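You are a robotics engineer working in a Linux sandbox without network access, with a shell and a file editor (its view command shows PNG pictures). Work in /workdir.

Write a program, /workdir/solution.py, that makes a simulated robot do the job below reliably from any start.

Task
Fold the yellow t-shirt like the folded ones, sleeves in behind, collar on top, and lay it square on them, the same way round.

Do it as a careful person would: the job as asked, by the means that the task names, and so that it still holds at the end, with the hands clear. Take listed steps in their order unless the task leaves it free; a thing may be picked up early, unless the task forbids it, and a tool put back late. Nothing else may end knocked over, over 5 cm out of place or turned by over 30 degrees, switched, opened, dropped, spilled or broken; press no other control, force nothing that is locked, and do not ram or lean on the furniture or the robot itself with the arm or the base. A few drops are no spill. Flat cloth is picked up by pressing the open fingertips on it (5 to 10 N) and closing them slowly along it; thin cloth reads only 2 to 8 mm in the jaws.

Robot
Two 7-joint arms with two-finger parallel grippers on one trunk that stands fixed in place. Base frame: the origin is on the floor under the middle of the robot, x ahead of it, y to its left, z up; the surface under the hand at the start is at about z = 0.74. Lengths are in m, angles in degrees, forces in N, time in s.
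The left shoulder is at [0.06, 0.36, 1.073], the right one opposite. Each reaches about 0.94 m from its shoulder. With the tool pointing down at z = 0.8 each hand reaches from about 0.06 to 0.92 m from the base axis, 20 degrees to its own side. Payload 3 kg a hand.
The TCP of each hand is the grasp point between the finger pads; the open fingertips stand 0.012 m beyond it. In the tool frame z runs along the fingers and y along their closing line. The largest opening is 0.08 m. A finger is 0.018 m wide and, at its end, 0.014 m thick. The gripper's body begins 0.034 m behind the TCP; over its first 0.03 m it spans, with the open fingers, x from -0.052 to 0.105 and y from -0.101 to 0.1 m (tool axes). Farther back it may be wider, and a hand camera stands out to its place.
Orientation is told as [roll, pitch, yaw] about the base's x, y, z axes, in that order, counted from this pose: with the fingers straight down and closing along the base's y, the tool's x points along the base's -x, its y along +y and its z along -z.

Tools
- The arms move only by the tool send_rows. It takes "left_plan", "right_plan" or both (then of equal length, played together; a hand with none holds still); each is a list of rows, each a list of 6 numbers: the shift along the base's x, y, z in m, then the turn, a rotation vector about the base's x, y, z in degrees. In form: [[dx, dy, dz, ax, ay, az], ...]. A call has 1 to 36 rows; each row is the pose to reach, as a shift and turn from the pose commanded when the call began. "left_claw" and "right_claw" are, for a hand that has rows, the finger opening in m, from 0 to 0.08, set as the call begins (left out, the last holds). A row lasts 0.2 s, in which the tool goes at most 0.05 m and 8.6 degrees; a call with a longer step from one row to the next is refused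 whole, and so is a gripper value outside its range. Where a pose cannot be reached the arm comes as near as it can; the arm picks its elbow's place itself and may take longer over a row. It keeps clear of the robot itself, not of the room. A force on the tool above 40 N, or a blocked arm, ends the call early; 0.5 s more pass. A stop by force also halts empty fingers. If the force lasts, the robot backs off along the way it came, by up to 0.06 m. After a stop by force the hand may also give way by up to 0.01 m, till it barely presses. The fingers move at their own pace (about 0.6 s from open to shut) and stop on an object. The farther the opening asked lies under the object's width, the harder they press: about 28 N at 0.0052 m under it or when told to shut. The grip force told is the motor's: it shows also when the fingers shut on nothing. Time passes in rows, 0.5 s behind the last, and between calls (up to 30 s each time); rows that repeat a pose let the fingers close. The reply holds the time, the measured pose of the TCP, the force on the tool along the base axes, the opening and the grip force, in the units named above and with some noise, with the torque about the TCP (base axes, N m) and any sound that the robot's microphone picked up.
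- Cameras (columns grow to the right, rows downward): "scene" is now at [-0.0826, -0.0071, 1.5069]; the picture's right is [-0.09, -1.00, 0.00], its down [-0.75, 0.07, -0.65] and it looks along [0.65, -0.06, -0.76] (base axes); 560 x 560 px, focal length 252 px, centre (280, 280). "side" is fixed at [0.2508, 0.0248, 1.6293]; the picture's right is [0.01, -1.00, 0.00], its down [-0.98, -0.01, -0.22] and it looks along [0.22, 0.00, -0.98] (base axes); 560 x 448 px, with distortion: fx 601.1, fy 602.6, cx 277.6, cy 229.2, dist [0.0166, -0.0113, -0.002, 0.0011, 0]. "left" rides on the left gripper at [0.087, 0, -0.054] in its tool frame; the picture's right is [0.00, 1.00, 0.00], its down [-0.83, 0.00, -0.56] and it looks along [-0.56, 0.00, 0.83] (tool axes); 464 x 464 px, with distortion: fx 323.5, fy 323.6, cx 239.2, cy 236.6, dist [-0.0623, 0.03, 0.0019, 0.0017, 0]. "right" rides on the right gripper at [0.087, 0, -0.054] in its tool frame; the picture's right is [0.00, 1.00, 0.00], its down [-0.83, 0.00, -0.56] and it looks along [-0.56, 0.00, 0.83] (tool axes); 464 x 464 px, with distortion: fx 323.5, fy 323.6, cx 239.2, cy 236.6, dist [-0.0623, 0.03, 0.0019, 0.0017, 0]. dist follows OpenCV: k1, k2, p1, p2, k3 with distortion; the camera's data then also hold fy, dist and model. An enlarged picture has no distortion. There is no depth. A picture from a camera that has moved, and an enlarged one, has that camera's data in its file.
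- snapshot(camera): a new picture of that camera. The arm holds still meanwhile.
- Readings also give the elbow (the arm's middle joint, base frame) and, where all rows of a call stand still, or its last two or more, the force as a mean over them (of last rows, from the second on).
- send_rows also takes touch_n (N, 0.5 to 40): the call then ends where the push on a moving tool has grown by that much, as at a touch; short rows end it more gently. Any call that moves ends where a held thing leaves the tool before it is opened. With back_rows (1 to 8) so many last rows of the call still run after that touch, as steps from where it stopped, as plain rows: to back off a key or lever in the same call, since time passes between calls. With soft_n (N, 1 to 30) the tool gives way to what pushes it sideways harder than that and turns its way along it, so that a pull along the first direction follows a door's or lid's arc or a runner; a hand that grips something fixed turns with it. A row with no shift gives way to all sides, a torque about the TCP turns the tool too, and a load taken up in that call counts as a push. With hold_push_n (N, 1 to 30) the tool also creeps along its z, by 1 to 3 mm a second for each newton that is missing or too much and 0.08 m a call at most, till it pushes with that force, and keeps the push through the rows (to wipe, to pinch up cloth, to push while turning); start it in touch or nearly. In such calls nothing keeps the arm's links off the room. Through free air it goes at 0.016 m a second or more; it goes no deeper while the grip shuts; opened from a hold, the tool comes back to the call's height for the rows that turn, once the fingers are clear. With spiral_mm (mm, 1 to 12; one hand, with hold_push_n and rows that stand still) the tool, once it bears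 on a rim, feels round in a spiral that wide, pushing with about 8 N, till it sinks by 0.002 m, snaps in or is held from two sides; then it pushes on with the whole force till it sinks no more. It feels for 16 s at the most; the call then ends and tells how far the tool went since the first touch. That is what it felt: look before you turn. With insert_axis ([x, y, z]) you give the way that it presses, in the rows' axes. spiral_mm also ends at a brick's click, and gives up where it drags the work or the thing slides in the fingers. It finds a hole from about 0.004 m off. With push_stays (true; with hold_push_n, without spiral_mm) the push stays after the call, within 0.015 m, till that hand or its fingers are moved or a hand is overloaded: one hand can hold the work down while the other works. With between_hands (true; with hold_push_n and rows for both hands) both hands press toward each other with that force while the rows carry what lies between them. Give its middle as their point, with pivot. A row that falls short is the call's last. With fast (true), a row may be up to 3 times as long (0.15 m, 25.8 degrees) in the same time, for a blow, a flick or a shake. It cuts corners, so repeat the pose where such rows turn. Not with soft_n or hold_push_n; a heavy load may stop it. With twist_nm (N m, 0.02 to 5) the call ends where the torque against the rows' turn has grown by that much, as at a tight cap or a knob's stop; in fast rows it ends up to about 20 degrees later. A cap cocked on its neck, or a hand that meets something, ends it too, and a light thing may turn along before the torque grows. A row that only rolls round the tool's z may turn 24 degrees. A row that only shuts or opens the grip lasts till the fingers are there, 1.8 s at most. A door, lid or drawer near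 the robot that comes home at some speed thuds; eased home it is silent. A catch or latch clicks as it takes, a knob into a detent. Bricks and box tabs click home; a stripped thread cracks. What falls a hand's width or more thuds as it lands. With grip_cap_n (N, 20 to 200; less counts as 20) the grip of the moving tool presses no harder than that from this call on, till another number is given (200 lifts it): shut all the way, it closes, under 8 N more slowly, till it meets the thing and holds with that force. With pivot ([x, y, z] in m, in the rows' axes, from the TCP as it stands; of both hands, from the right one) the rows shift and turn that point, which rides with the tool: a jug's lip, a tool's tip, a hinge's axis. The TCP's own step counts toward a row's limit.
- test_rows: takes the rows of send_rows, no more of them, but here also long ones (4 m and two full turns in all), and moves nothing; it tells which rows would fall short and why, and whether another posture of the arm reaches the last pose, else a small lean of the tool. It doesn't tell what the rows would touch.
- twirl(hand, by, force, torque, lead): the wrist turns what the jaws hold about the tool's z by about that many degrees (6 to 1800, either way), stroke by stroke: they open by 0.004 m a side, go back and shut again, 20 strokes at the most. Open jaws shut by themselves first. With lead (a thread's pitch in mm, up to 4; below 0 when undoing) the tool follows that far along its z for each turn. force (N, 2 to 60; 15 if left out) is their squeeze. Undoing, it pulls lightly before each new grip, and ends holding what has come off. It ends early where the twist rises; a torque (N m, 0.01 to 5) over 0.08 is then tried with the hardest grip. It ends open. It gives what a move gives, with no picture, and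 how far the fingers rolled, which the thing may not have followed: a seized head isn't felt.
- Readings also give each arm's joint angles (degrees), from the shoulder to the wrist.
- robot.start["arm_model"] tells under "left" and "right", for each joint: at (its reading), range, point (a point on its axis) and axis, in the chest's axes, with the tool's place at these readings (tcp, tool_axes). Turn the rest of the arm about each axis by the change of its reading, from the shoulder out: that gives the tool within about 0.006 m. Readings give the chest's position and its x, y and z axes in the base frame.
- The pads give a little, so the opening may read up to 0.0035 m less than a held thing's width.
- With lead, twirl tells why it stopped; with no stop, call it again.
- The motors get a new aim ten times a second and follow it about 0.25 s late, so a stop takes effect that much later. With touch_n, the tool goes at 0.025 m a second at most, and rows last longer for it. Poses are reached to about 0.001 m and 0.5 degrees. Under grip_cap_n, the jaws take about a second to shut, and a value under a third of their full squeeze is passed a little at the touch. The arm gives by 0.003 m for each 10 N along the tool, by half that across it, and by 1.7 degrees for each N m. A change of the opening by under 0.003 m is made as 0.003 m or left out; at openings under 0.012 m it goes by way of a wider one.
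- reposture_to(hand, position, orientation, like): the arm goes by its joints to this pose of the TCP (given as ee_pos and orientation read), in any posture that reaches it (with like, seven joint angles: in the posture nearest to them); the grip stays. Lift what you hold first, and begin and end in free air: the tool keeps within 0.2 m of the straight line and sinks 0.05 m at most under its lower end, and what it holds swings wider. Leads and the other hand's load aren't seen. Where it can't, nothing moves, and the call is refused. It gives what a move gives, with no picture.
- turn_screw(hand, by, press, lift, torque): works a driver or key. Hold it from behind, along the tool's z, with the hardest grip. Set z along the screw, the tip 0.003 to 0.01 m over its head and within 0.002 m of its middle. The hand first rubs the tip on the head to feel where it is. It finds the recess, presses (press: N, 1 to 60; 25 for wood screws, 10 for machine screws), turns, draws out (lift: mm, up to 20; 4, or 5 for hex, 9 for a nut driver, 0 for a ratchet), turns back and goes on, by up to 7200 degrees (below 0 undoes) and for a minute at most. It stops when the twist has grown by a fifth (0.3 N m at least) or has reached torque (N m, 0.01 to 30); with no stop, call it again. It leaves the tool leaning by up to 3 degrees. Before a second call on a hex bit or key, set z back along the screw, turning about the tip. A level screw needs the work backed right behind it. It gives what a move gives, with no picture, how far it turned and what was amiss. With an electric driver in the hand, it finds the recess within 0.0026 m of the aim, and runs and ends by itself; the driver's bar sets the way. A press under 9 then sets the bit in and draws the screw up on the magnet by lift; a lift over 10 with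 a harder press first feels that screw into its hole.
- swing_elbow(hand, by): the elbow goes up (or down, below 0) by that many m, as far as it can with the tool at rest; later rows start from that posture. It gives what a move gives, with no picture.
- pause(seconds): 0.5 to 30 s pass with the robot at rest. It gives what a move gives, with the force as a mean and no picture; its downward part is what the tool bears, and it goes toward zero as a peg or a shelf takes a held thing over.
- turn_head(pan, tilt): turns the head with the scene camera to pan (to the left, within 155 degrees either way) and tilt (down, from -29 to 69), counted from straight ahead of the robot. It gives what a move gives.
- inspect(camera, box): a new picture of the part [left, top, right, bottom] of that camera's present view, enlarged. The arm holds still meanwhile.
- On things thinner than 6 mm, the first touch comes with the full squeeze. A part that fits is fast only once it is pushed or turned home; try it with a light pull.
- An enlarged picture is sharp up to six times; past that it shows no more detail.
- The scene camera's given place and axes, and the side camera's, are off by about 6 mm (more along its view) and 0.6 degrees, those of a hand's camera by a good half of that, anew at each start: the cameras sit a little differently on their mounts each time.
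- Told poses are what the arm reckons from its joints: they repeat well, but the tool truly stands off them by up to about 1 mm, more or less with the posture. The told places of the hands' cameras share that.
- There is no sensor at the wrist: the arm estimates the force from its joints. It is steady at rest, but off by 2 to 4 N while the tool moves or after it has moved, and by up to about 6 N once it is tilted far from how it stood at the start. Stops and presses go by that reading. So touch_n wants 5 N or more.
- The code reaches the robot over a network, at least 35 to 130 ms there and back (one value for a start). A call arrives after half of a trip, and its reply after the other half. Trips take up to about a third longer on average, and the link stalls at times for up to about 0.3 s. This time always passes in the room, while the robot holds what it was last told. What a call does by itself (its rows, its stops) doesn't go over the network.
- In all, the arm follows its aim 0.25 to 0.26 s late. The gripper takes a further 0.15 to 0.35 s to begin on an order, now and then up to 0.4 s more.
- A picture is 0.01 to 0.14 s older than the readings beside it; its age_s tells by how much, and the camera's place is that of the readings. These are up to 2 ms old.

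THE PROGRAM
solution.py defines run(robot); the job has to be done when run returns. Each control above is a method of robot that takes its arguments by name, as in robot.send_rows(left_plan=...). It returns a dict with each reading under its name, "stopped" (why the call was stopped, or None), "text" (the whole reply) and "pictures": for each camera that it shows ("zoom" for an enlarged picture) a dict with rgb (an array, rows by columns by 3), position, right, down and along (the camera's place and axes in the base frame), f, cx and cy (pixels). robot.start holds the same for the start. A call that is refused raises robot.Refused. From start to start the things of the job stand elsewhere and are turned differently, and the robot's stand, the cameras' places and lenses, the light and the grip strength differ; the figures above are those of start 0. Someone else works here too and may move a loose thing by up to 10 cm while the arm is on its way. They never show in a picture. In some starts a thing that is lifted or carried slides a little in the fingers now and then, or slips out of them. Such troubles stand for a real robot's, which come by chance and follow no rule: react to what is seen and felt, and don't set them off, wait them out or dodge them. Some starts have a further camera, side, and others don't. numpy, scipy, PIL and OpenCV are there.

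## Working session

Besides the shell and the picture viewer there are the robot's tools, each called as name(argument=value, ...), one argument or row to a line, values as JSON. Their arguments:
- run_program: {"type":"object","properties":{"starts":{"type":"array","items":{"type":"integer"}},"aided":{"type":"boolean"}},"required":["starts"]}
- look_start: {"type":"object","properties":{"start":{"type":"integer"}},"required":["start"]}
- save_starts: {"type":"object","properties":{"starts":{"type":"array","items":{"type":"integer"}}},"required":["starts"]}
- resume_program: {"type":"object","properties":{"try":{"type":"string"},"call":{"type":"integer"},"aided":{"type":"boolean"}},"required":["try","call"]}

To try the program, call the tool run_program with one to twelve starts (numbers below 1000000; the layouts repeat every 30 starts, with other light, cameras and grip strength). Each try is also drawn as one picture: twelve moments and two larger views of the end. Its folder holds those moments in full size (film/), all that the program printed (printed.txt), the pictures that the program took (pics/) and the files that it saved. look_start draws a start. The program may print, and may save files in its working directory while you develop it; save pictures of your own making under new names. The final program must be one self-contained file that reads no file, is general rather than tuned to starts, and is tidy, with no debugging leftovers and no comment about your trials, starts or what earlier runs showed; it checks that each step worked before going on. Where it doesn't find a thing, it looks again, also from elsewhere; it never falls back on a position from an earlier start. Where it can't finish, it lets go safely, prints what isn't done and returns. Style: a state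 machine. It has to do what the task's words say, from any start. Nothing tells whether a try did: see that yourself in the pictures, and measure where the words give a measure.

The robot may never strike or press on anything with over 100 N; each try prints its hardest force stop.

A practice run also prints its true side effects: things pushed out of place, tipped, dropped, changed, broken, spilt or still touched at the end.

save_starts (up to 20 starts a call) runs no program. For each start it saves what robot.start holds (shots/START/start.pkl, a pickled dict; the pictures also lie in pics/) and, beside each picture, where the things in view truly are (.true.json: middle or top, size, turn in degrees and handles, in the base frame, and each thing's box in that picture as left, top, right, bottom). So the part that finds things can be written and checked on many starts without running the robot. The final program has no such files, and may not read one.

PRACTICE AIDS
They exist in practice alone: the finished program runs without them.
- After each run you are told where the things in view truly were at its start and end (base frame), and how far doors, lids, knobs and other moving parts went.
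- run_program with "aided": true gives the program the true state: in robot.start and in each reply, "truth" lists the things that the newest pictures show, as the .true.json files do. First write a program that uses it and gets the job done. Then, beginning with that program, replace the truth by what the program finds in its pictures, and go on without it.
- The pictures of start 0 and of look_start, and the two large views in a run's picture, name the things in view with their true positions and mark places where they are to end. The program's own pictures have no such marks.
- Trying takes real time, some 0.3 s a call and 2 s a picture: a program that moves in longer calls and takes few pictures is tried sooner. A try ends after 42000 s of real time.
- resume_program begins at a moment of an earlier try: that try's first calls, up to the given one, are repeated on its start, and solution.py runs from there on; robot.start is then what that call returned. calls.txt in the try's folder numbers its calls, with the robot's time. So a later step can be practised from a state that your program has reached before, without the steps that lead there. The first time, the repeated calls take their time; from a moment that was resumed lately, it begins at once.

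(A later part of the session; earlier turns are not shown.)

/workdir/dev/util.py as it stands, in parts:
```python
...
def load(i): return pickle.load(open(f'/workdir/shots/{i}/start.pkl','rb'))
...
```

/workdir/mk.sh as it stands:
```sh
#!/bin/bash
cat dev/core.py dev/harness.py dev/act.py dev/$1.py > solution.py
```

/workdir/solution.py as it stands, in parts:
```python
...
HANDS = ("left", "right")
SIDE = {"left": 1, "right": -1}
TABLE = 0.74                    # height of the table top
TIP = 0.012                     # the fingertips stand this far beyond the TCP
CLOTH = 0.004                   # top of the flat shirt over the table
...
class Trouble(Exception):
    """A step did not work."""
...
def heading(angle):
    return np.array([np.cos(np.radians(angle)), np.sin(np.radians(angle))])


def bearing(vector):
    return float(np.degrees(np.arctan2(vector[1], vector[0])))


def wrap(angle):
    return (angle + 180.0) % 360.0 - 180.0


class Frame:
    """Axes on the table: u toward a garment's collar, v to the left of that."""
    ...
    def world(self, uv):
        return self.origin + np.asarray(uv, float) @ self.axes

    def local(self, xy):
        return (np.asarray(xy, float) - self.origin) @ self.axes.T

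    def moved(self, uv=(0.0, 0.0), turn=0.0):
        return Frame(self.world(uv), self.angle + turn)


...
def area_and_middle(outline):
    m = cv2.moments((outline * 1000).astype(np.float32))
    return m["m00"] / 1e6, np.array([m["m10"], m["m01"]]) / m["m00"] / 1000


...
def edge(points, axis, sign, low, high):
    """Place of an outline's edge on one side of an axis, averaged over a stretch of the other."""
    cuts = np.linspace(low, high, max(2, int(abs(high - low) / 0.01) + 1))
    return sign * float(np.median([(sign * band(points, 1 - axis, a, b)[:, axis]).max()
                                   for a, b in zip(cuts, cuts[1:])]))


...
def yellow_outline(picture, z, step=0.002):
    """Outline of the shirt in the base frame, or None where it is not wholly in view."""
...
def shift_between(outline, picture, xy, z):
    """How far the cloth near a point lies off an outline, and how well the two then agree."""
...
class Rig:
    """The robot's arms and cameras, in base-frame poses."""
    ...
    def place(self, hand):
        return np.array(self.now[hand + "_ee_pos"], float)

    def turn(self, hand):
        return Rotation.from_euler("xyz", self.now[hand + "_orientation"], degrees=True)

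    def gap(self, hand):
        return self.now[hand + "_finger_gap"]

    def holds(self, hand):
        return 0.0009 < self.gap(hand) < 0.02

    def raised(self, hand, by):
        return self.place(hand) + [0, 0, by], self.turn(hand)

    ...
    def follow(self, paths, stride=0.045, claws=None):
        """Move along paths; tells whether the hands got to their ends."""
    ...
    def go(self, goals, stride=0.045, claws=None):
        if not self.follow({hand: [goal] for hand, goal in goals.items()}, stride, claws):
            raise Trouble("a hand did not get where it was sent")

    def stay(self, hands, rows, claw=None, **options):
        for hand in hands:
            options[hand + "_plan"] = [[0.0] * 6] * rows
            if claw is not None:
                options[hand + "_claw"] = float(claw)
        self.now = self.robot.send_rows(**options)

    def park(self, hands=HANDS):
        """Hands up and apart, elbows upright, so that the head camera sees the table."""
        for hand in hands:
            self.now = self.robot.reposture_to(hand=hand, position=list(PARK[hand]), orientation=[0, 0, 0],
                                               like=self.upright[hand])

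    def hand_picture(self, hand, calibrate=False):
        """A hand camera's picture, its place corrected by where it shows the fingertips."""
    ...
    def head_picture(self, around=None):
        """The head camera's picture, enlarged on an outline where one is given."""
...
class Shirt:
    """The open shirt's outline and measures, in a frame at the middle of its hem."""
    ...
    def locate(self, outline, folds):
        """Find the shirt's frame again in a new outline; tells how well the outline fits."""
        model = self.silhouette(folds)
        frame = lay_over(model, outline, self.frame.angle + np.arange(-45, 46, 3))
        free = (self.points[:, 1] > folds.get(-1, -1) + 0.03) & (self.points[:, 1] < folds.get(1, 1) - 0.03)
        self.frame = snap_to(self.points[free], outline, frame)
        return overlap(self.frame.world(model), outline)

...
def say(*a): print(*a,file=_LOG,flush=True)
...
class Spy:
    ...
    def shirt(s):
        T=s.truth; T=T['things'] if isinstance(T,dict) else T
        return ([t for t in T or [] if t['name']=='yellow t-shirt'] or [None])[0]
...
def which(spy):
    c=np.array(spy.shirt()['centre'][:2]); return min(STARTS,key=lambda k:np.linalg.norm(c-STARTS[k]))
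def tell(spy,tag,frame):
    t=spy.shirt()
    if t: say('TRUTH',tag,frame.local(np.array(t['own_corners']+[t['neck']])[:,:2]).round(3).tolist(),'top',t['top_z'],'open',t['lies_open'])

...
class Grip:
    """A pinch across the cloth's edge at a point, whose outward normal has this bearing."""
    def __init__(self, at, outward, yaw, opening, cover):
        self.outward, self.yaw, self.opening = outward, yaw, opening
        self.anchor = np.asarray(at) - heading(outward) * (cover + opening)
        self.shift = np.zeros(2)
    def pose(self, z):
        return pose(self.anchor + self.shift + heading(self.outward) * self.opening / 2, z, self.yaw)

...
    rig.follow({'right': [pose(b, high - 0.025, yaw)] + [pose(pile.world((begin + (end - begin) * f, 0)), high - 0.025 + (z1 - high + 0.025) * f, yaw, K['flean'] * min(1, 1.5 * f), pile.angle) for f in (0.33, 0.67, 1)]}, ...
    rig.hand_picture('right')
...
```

View /workdir/pics/m1.png

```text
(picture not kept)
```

View /workdir/pics/m.png

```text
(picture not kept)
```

```bash
cd /workdir; cat > dev/act.py <<'E'

K=dict(gap=0.03,cover=0.0,push=7.0,lift=0.7,hend=0.012,sweep=0.05,sweeph=0.012,sweeph2=0.012,opening=0.02,shv=0.015,shu=0.0,tilt=0,
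       hgap=0.034,hcover=0.002,hinset=0.009,hlift=0.7,hend2=0.026,hsweep=0.055,hsweeph=0.022,hlean=12,htilt=15,hsh=0.014,over='hem',
       fgap=0.045,fcover=0.004,flean=20,drag=0.03,fsweep=0.0)

class Grip:
    """A pinch across the cloth's edge at a point, whose outward normal has this bearing."""
    def __init__(self, at, outward, yaw, opening, cover):
        self.outward, self.yaw, self.opening = outward, yaw, opening
        self.anchor = np.asarray(at) - heading(outward) * (cover + opening)
        self.shift = np.zeros(2)
    def pose(self, z):
        return pose(self.anchor + self.shift + heading(self.outward) * self.opening / 2, z, self.yaw)

def pinch(rig, grips, outline, top, low=None):
    for attempt in range(2):
        pinch1(rig, grips, outline, top, low)
        if all(rig.holds(h) for h in grips): return
        rig.stay(grips, 1, claw=0.03); rig.go({h: rig.raised(h, 0.06) for h in grips})
    raise Trouble('pinch')

def pinch1(rig, grips, outline, top, low):
    rig.go({h: g.pose(top + TIP + 0.065) for h, g in grips.items()}, claws={h: g.opening for h, g in grips.items()})
    for h, g in grips.items():
        g.shift, agree = shift_between(outline, rig.hand_picture(h, calibrate=True), g.anchor + heading(g.outward) * g.opening, top)
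        say('closeup', h, g.shift, round(agree, 3), 'lens', np.array(rig.lens_shifts[h]).round(4).tolist())
    rig.follow({h: [g.pose(top + TIP + 0.03), g.pose((low or top) + TIP + 0.002)] for h, g in grips.items()})
    rig.stay(grips, 7, hold_push_n=K['push'])
    rig.stay(grips, 2, claw=0, hold_push_n=K['push'])
    say('PINCH', [rig.gap(h) for h in grips])

def release(rig, ways, opening, sweep, heights):
    rig.stay(ways, 1, claw=opening)
    paths = {}
    for h, way in ways.items():
        p, R = rig.place(h), rig.turn(h); d = heading(way)
        paths[h] = [(np.array([*(p[:2] + d * s), heights[h] + dz]), R) for s, dz in ((sweep * 0.25, 0), (sweep, 0), (sweep + 0.012, 0.025), (sweep + 0.012, 0.06))]
    rig.follow(paths, stride=0.02)

def fold_side(rig, shirt, outline, side, line, second):
    far, near = ("left", "right") if side > 0 else ("right", "left")
    F = shirt.frame
    along = shirt.seam[side]; normal = side * np.array([-along[1], along[0]])
    slant = bearing(normal) - side * 90
    grips = {near: Grip(F.world((0.022, shirt.body[side])), F.angle + side * 90, F.angle, K['gap'], K['cover']),
             far: Grip(F.world(shirt.cuff[side] + 0.026 * along), F.angle + bearing(normal), F.angle + slant, K['gap'], K['cover'])}
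    pinch(rig, grips, outline, TABLE + CLOTH)
    z0 = TABLE + TIP + 0.002
    ways = {h: 2 * F.angle - g.outward for h, g in grips.items()}
    more = {near: 0, far: 0.005 * second}
    def arc(h, a):
        g = grips[h]; u, v = F.local(g.anchor); r = side * (v - line); f = a / np.pi
        start = F.local(g.pose(0)[0][:2] - g.shift)
        rest = np.array([u + K['shu'] * (h == far), line + side * (K['shv'] + r)])
        uv = np.array([rest[0], line + side * (K['shv'] + r * np.cos(a))]) + (start - rest) * max(0, 1 - 2 * f)
        yaw = F.angle + (g.yaw - F.angle) * np.cos(a)
        return pose(F.world(uv) + g.shift, z0 + K['lift'] * r * np.sin(a) + (K['hend'] + more[h]) * f, yaw, K['tilt'] * f * f, yaw + side * 90)
    rig.follow({h: [arc(h, a) for a in np.linspace(0, np.pi, 13)[1:]] for h in HANDS})
    release(rig, ways, K['opening'], K['sweep'], {near: z0 + K['sweeph'], far: z0 + K['sweeph2'] + more[far]})
    clear(rig)

def clear(rig):
    rig.follow({h: [pose((rig.place(h)[0], SIDE[h] * 0.17), 0.85 if rig.place(h)[0] < 0.45 else 0.9, 0)] for h in HANDS})
    rig.park()

def fold_half(rig, F, outline, line):
    p = F.local(outline); sg = -1 if K['over'] == 'hem' else 1
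    grips = {}
    for h in HANDS:
        v = edge(p, 1, SIDE[h], *((0.01, 0.05) if sg < 0 else (0.37, 0.41))) - SIDE[h] * K['hinset']
        u = edge(p, 0, sg, v - 0.007, v + 0.007)
        grips[h] = Grip(F.world((u, v)), F.angle + 90 - 90 * sg, F.angle - SIDE[h] * 90, K['hgap'], K['hcover'])
    if np.linalg.norm(grips['left'].anchor - grips['right'].anchor) < 0.135: raise Trouble('narrow')
    pinch(rig, grips, outline, TABLE + 0.008)
    z0 = TABLE + TIP + 0.004; way = F.angle + 90 + 90 * sg
    def arc(h, a):
        g = grips[h]; u, v = F.local(g.anchor); r = abs(line - u); f = a / np.pi
        uv = np.array([line + sg * (K['hsh'] + r * np.cos(a)), v])
        p, R = pose(F.world(uv) + g.shift, z0 + K['hlift'] * r * np.sin(a) + K['hend2'] * f, g.yaw, K['hlean'] * min(1, 2 * f), F.angle - SIDE[h] * 90)
        return p, pose((0, 0), 0, 0, K['htilt'] * f * f, way + 180)[1] * R
    rig.follow({h: [arc(h, a) for a in np.linspace(0, np.pi / 2, 8)[1:]] for h in HANDS})
    rig.hand_picture('left')
    rig.follow({h: [arc(h, a) for a in np.linspace(np.pi / 2, np.pi, 8)[1:]] for h in HANDS})
    rig.hand_picture('left')
    release(rig, {h: way for h in HANDS}, 0.024, K['hsweep'], {h: z0 + K['hsweeph'] for h in HANDS})
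    clear(rig)

def transfer(rig, F, outline, pile, top):
    """F.u points from the fold edge to the open end"""
    p = F.local(outline); u0 = edge(p, 0, -1, -0.04, 0.04); L = p[:, 0].max() - u0
    v = (edge(p, 1, 1, u0 + 0.02, u0 + 0.08) + edge(p, 1, -1, u0 + 0.02, u0 + 0.08)) / 2
    flip = K['over'] == 'hem'
    g = Grip(F.world((u0, v)), F.angle + 180, wrap(F.angle + (90 if flip else -90)), K['fgap'], K['fcover'])
    pinch(rig, {'right': g}, outline, TABLE + 0.012, TABLE + 0.018)
    bite = K['fgap'] + K['fcover']; hang = L - bite + 0.01
    p0 = rig.place('right')[:2]; d = heading(F.angle); high = top + TIP + hang + 0.035
    rig.follow({'right': [pose(p0 + d * hang * 0.5, TABLE + TIP + hang * 0.7, g.yaw), pose(p0 + d * hang * 0.75, high, g.yaw)]}, stride=0.03)
    rig.robot.inspect(camera='scene', box=[150, 120, 450, 420])
    yaw = pile.angle - 90; end = -0.229 / 2 + bite - 0.012; begin = end + hang + K['drag']
    a, b = rig.place('right')[:2], pile.world((begin, 0))
    rig.follow({'right': [pose(a + (b - a) * f, high, g.yaw + (yaw - g.yaw) * f) for f in (0.25, 0.5, 0.75, 1, 1, 1, 1)]}, stride=0.03)
    rig.robot.inspect(camera='scene', box=[260, 120, 560, 420])
    z1 = top + TIP + 0.022
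    rig.follow({'right': [pose(b, high - 0.025, yaw)] + [pose(pile.world((begin + (end - begin) * f, 0)), high - 0.025 + (z1 - high + 0.025) * f, yaw, K['flean'] * min(1, 1.5 * f), pile.angle) for f in (0.33, 0.67, 1)]}, stride=0.02)
    rig.hand_picture('right')
    release(rig, {'right': pile.angle + 180}, 0.035, K['fsweep'], {'right': z1})
    rig.go({'right': pose(pile.world((0.0, 0.1)), 1.03, yaw)}); rig.hand_picture('right')
    rig.park(['right']); rig.robot.inspect(camera='scene', box=[280, 170, 500, 390])
E
cat > dev/e6.py <<'E'
def run(robot):
    try: run1(robot)
    except Trouble as e: print('trouble',e)
def run1(robot):
    spy=Spy(robot); k=which(spy); rig=Rig(spy)
    w=[t for t in robot.start['truth'] if 'white' in t['name']][0]; pile=Frame(w['centre'][:2],w['yaw']+90)
    K.update({0:dict(),
      1:dict(over='collar',tilt=15,hsweeph=0.018),
      2:dict(gap=0.032,cover=-0.005,hcover=-0.003,hgap=0.036,fcover=-0.004,fgap=0.05,fsweep=0.04),
      3:dict(over='collar',gap=0.025,cover=0.002,opening=0.012,hgap=0.028,fgap=0.035,fcover=0.008),
      4:dict(sweeph=0.016,sweeph2=0.016,hend=0.016,tilt=15,hinset=0.004,hgap=0.03,hcover=0.005,fgap=0.035,fsweep=0.04),
      9:dict(sweeph=0.008,sweeph2=0.008,shu=0.008,hinset=0.012,hgap=0.04,hcover=0.004,fgap=0.06,flean=30)}[k])
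    rig.park()
    o=yellow_outline(rig.head_picture(),TABLE+CLOTH); o=yellow_outline(rig.head_picture(o),TABLE+CLOTH)
    S=Shirt(o); tell(spy,'start',S.frame); folds={}
    for side in (1,-1):
        fold_side(rig,S,o,side,side*0.099,side<0); F0=S.frame
        o=yellow_outline(rig.head_picture(o),TABLE+0.006); tell(spy,'folded',F0)
        folds[side]=side*0.095; fit=S.locate(o,folds); p=S.frame.local(o)
        say('FOLD',side,'fit %.3f'%fit,'moved',F0.local(S.frame.origin),'%.1f'%(S.frame.angle-F0.angle),'edges',np.array([[edge(p,1,s,a,a+0.06) for a in (0.02,0.19,0.35)] for s in (1,-1)]).round(3).tolist())
        if fit<0.8: raise Trouble('fit')
    e=np.array([[edge(p,1,s,a,a+0.06) for a in (0.02,0.35)] for s in (1,-1)]); m=e.mean(0)
    F=S.frame.moved((0,m[0]),bearing([0.33,m[1]-m[0]])); F=F.moved((edge(F.local(o),0,-1,-0.07,0.07),0))
    L=F.local(o)[:,0].max(); say('L',L)
    fold_half(rig,F,o,(L-0.012)/2)
    o=yellow_outline(rig.head_picture(o),TABLE+0.012); tell(spy,'half',F)
    c=area_and_middle(o)[1]
    rig.go({'right':pose(c+0.1*heading(F.angle-90),1.0,F.angle+90)}); o=yellow_outline(rig.hand_picture('right'),TABLE+0.012)
    transfer(rig,F if K['over']=='hem' else F.moved((0,0),180),o,pile,0.782); tell(spy,'end',pile)
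E
./mk.sh e6; python3 -c "import ast;ast.parse(open('solution.py').read())"; python3 -c "
import pickle;print(pickle.load(open('shots/0/start.pkl','rb')).keys())"; grep -n "truth" runs/003_start0/solution.py | head -3
```

```text
dict_keys(['stopped', 'text', 'clock', 'left_ee_pos', 'left_orientation', 'left_wrist_force', 'left_moment', 'left_finger_gap', 'left_grip_force', 'left_joint angles', 'left_elbow', 'right_ee_pos', 'right_orientation', 'right_wrist_force', 'right_moment', 'right_finger_gap', 'right_grip_force', 'right_joint angles', 'right_elbow', 'chest position', 'chest axes', 'head pan, tilt', 'pictures', 'arm_model'])
52:def shirt_frame(truth):
53:    t=[x for x in truth if x['name']=='yellow t-shirt'][0]
59:    T=robot.start['truth']; T=T['things'] if isinstance(T,dict) else T
```

run_program(
  starts=[0,1,2,3,4,9],
  aided=true,
)

```text
start 0: the program ran to its end; ended at 116 s after 62 calls; force stops 0; side effects: none; picture: runs/009_start0/film.png
truly, at the start (base frame, m): yellow t-shirt middle [0.536, -0.012, 0.742], its own corners (two of the hem, then the upper outer ends) [[0.277, -0.13, 0.742], [0.341, 0.196, 0.742], [0.698, 0.213, 0.743], [0.6, -0.282, 0.743]], the middle of its top edge [0.735, -0.051, 0.742], 100% lying open; folded white t-shirt middle [0.462, -0.406, 0.771], turned -108.0 degrees; folded red t-shirt middle [0.471, -0.405, 0.75], turned -110.0 degrees
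truly, at the end (base frame, m): yellow t-shirt middle [0.457, -0.404, 0.801], its own corners (two of the hem, then the upper outer ends) [[0.545, -0.405, 0.791], [0.541, -0.48, 0.791], [0.5, -0.366, 0.807], [0.462, -0.453, 0.792]], the middle of its top edge [0.559, -0.439, 0.792], 24% lying open; folded white t-shirt middle [0.462, -0.406, 0.771], turned -108.0 degrees; folded red t-shirt middle [0.471, -0.405, 0.75], turned -110.0 degrees
trouble a hand did not get where it was sent

start 1: the program ran to its end; ended at 113 s after 65 calls; force stops 0; side effects: none; picture: runs/009_start1/film.png
truly, at the start (base frame, m): yellow t-shirt middle [0.541, 0.019, 0.742], its own corners (two of the hem, then the upper outer ends) [[0.317, -0.157, 0.742], [0.303, 0.175, 0.742], [0.645, 0.276, 0.743], [0.667, -0.228, 0.743]], the middle of its top edge [0.744, 0.028, 0.742], 100% lying open; folded white t-shirt middle [0.465, -0.525, 0.771], turned -57.0 degrees; folded red t-shirt middle [0.47, -0.52, 0.75], turned -60.0 degrees
truly, at the end (base frame, m): yellow t-shirt middle [0.442, -0.542, 0.807], its own corners (two of the hem, then the upper outer ends) [[0.509, -0.469, 0.804], [0.516, -0.509, 0.794], [0.465, -0.607, 0.822], [0.386, -0.504, 0.812]], the middle of its top edge [0.507, -0.533, 0.802], 17% lying open; folded white t-shirt middle [0.465, -0.525, 0.771], turned -57.0 degrees; folded red t-shirt middle [0.47, -0.52, 0.75], turned -60.0 degrees

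start 2: the program ran to its end; ended at 111 s after 62 calls; force stops 0; side effects: none; picture: runs/009_start2/film.png
truly, at the start (base frame, m): yellow t-shirt middle [0.563, -0.078, 0.742], its own corners (two of the hem, then the upper outer ends) [[0.335, -0.248, 0.742], [0.329, 0.084, 0.742], [0.674, 0.176, 0.743], [0.682, -0.328, 0.743]], the middle of its top edge [0.766, -0.074, 0.742], 100% lying open; folded white t-shirt middle [0.464, -0.439, 0.771], turned -81.0 degrees; folded red t-shirt middle [0.475, -0.427, 0.75], turned -83.0 degrees
truly, at the end (base frame, m): yellow t-shirt middle [0.443, -0.435, 0.798], its own corners (two of the hem, then the upper outer ends) [[0.525, -0.407, 0.785], [0.537, -0.462, 0.786], [0.461, -0.367, 0.806], [0.462, -0.469, 0.794]], the middle of its top edge [0.553, -0.403, 0.799], 25% lying open; folded white t-shirt middle [0.464, -0.439, 0.771], turned -81.0 degrees; folded red t-shirt middle [0.475, -0.427, 0.75], turned -83.0 degrees
trouble a hand did not get where it was sent

start 3: the program ran to its end; ended at 129 s after 73 calls; force stops 0; side effects: none; picture: runs/009_start3/film.png
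truly, at the start (base frame, m): yellow t-shirt middle [0.562, -0.081, 0.742], its own corners (two of the hem, then the upper outer ends) [[0.357, -0.28, 0.742], [0.309, 0.05, 0.742], [0.639, 0.186, 0.743], [0.713, -0.314, 0.743]], the middle of its top edge [0.763, -0.051, 0.742], 100% lying open; folded white t-shirt middle [0.558, -0.566, 0.771], turned -108.0 degrees; folded red t-shirt middle [0.568, -0.564, 0.75], turned -110.0 degrees
truly, at the end (base frame, m): yellow t-shirt middle [0.585, -0.526, 0.801], its own corners (two of the hem, then the upper outer ends) [[0.534, -0.42, 0.744], [0.65, -0.45, 0.751], [0.642, -0.47, 0.773], [0.613, -0.457, 0.773]], the middle of its top edge [0.661, -0.524, 0.82], 21% lying open; folded white t-shirt middle [0.558, -0.566, 0.771], turned -108.0 degrees; folded red t-shirt middle [0.568, -0.564, 0.75], turned -110.0 degrees

start 4: the program ran to its end; ended at 127 s after 62 calls; force stops 0; side effects: none; picture: runs/009_start4/film.png
truly, at the start (base frame, m): yellow t-shirt middle [0.538, -0.033, 0.742], its own corners (two of the hem, then the upper outer ends) [[0.324, -0.222, 0.742], [0.291, 0.11, 0.742], [0.628, 0.229, 0.743], [0.677, -0.273, 0.743]], the middle of its top edge [0.74, -0.013, 0.742], 100% lying open; folded white t-shirt middle [0.496, -0.503, 0.771], turned -117.0 degrees; folded red t-shirt middle [0.505, -0.499, 0.75], turned -119.0 degrees
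truly, at the end (base frame, m): yellow t-shirt middle [0.558, -0.521, 0.795], its own corners (two of the hem, then the upper outer ends) [[0.569, -0.474, 0.788], [0.553, -0.486, 0.784], [0.617, -0.544, 0.749], [0.637, -0.509, 0.741]], the middle of its top edge [0.65, -0.576, 0.742], 26% lying open; folded white t-shirt middle [0.496, -0.503, 0.771], turned -117.0 degrees; folded red t-shirt middle [0.505, -0.499, 0.75], turned -119.0 degrees
trouble a hand did not get where it was sent

start 9: the program ran to its end; ended at 128 s after 65 calls; force stops 0; side effects: none; picture: runs/009_start9/film.png
truly, at the start (base frame, m): yellow t-shirt middle [0.549, 0.029, 0.742], its own corners (two of the hem, then the upper outer ends) [[0.356, -0.182, 0.742], [0.288, 0.144, 0.742], [0.61, 0.299, 0.743], [0.71, -0.194, 0.742]], the middle of its top edge [0.748, 0.07, 0.742], 100% lying open; folded white t-shirt middle [0.528, -0.529, 0.771], turned -85.0 degrees; folded red t-shirt middle [0.54, -0.521, 0.75], turned -87.0 degrees
truly, at the end (base frame, m): yellow t-shirt middle [0.511, -0.527, 0.797], its own corners (two of the hem, then the upper outer ends) [[0.592, -0.515, 0.792], [0.597, -0.561, 0.785], [0.547, -0.483, 0.814], [0.549, -0.553, 0.798]], the middle of its top edge [0.622, -0.522, 0.783], 26% lying open; folded white t-shirt middle [0.528, -0.529, 0.771], turned -85.0 degrees; folded red t-shirt middle [0.54, -0.521, 0.75], turned -87.0 degrees
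```

```bash
cd /workdir; for d in runs/009_*; do echo $d; grep -E '^(PINCH|FOLD|TRUTH end)' $d/log.txt | tr '\n' ' ' | sed 's/, /,/g'; echo; grep -o '!!.*' $d/log.txt | cut -c1-200; done; ls runs/009_start0/pics | grep png | tr '\n' ' '
```

```text
runs/009_start0
PINCH [0.0038,0.0041] FOLD 1 fit 0.982 moved [-0.004  0.016] -1.0 edges [[0.092,0.094,0.096],[-0.166,-0.167,-0.202]] PINCH [0.0041,0.0034] FOLD -1 fit 0.956 moved [-0.   -0.01] -0.1 edges [[0.089,0.094,0.097],[-0.1,-0.095,-0.091]] PINCH [0.0077,0.0072] PINCH [0.0055] 
runs/009_start1
PINCH [0.0036,0.0036] FOLD 1 fit 0.971 moved [-0.006  0.017] -0.6 edges [[0.101,0.099,0.099],[-0.163,-0.165,-0.19]] PINCH [0.0029,0.0034] FOLD -1 fit 0.930 moved [-0.001 -0.01 ] -0.1 edges [[0.101,0.099,0.102],[-0.107,-0.102,-0.099]] PINCH [0.0027,0.0025] PINCH [0.0083] TRUTH end [[0.067,0.023],[0.051,-0.014],[-0.045,-0.069],[-0.055,0.061],[0.031,-0.03]] top 0.837 open 0.17 
runs/009_start2
PINCH [0.0026,0.003] FOLD 1 fit 0.957 moved [-0.002  0.017] -0.5 edges [[0.09,0.087,0.087],[-0.165,-0.166,-0.206]] PINCH [0.003,0.0023] FOLD -1 fit 0.935 moved [-0.    -0.015] 0.3 edges [[0.09,0.09,0.092],[-0.094,-0.091,-0.086]] PINCH [0.0033,0.003] PINCH [0.0086] 
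runs/009_start3
PINCH [0.0,0.002] PINCH [0.0014,0.0031] FOLD 1 fit 0.972 moved [-0.003  0.019] -1.6 edges [[0.094,0.089,0.09],[-0.167,-0.167,-0.207]] PINCH [0.0037,0.0027] FOLD -1 fit 0.964 moved [-0.001 -0.012] 0.1 edges [[0.099,0.093,0.094],[-0.097,-0.092,-0.092]] PINCH [0.0037,0.002] PINCH [0.0024] TRUTH end [[-0.068,0.131],[0.052,0.139],[0.05,0.117],[0.019,0.121],[0.085,0.072]] top 0.865 open 0.21 
runs/009_start4
PINCH [0.0042,0.0043] FOLD 1 fit 0.978 moved [-0.003  0.016] -1.0 edges [[0.097,0.093,0.088],[-0.166,-0.165,-0.191]] PINCH [0.004,0.004] FOLD -1 fit 0.963 moved [-0.002 -0.014] 0.6 edges [[0.098,0.093,0.089],[-0.098,-0.098,-0.095]] PINCH [0.0034,0.0037] PINCH [0.0022] 
runs/009_start9
PINCH [0.0034,0.0027] FOLD 1 fit 0.944 moved [-0.008  0.015] -1.0 edges [[0.071,0.088,0.1],[-0.165,-0.166,-0.185]] PINCH [0.0041,0.0031] FOLD -1 fit 0.911 moved [ 0.006 -0.016] 2.5 edges [[0.087,0.091,0.097],[-0.084,-0.085,-0.096]] PINCH [0.0041,0.0044] PINCH [0.0085] TRUTH end [[0.065,0.008],[0.066,-0.038],[0.023,0.044],[0.019,-0.026],[0.094,-0.001]] top 0.827 open 0.26 
000_left.png 000_right.png 000_scene.png 000_side.png 003_scene.png 004_zoom.png 006_right.png 007_left.png 021_zoom.png 023_left.png 024_right.png 038_zoom.png 041_left.png 042_right.png 048_left.png 050_left.png 058_zoom.png 061_right.png 063_right.png 069_zoom.png 072_zoom.png 075_right.png 
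```

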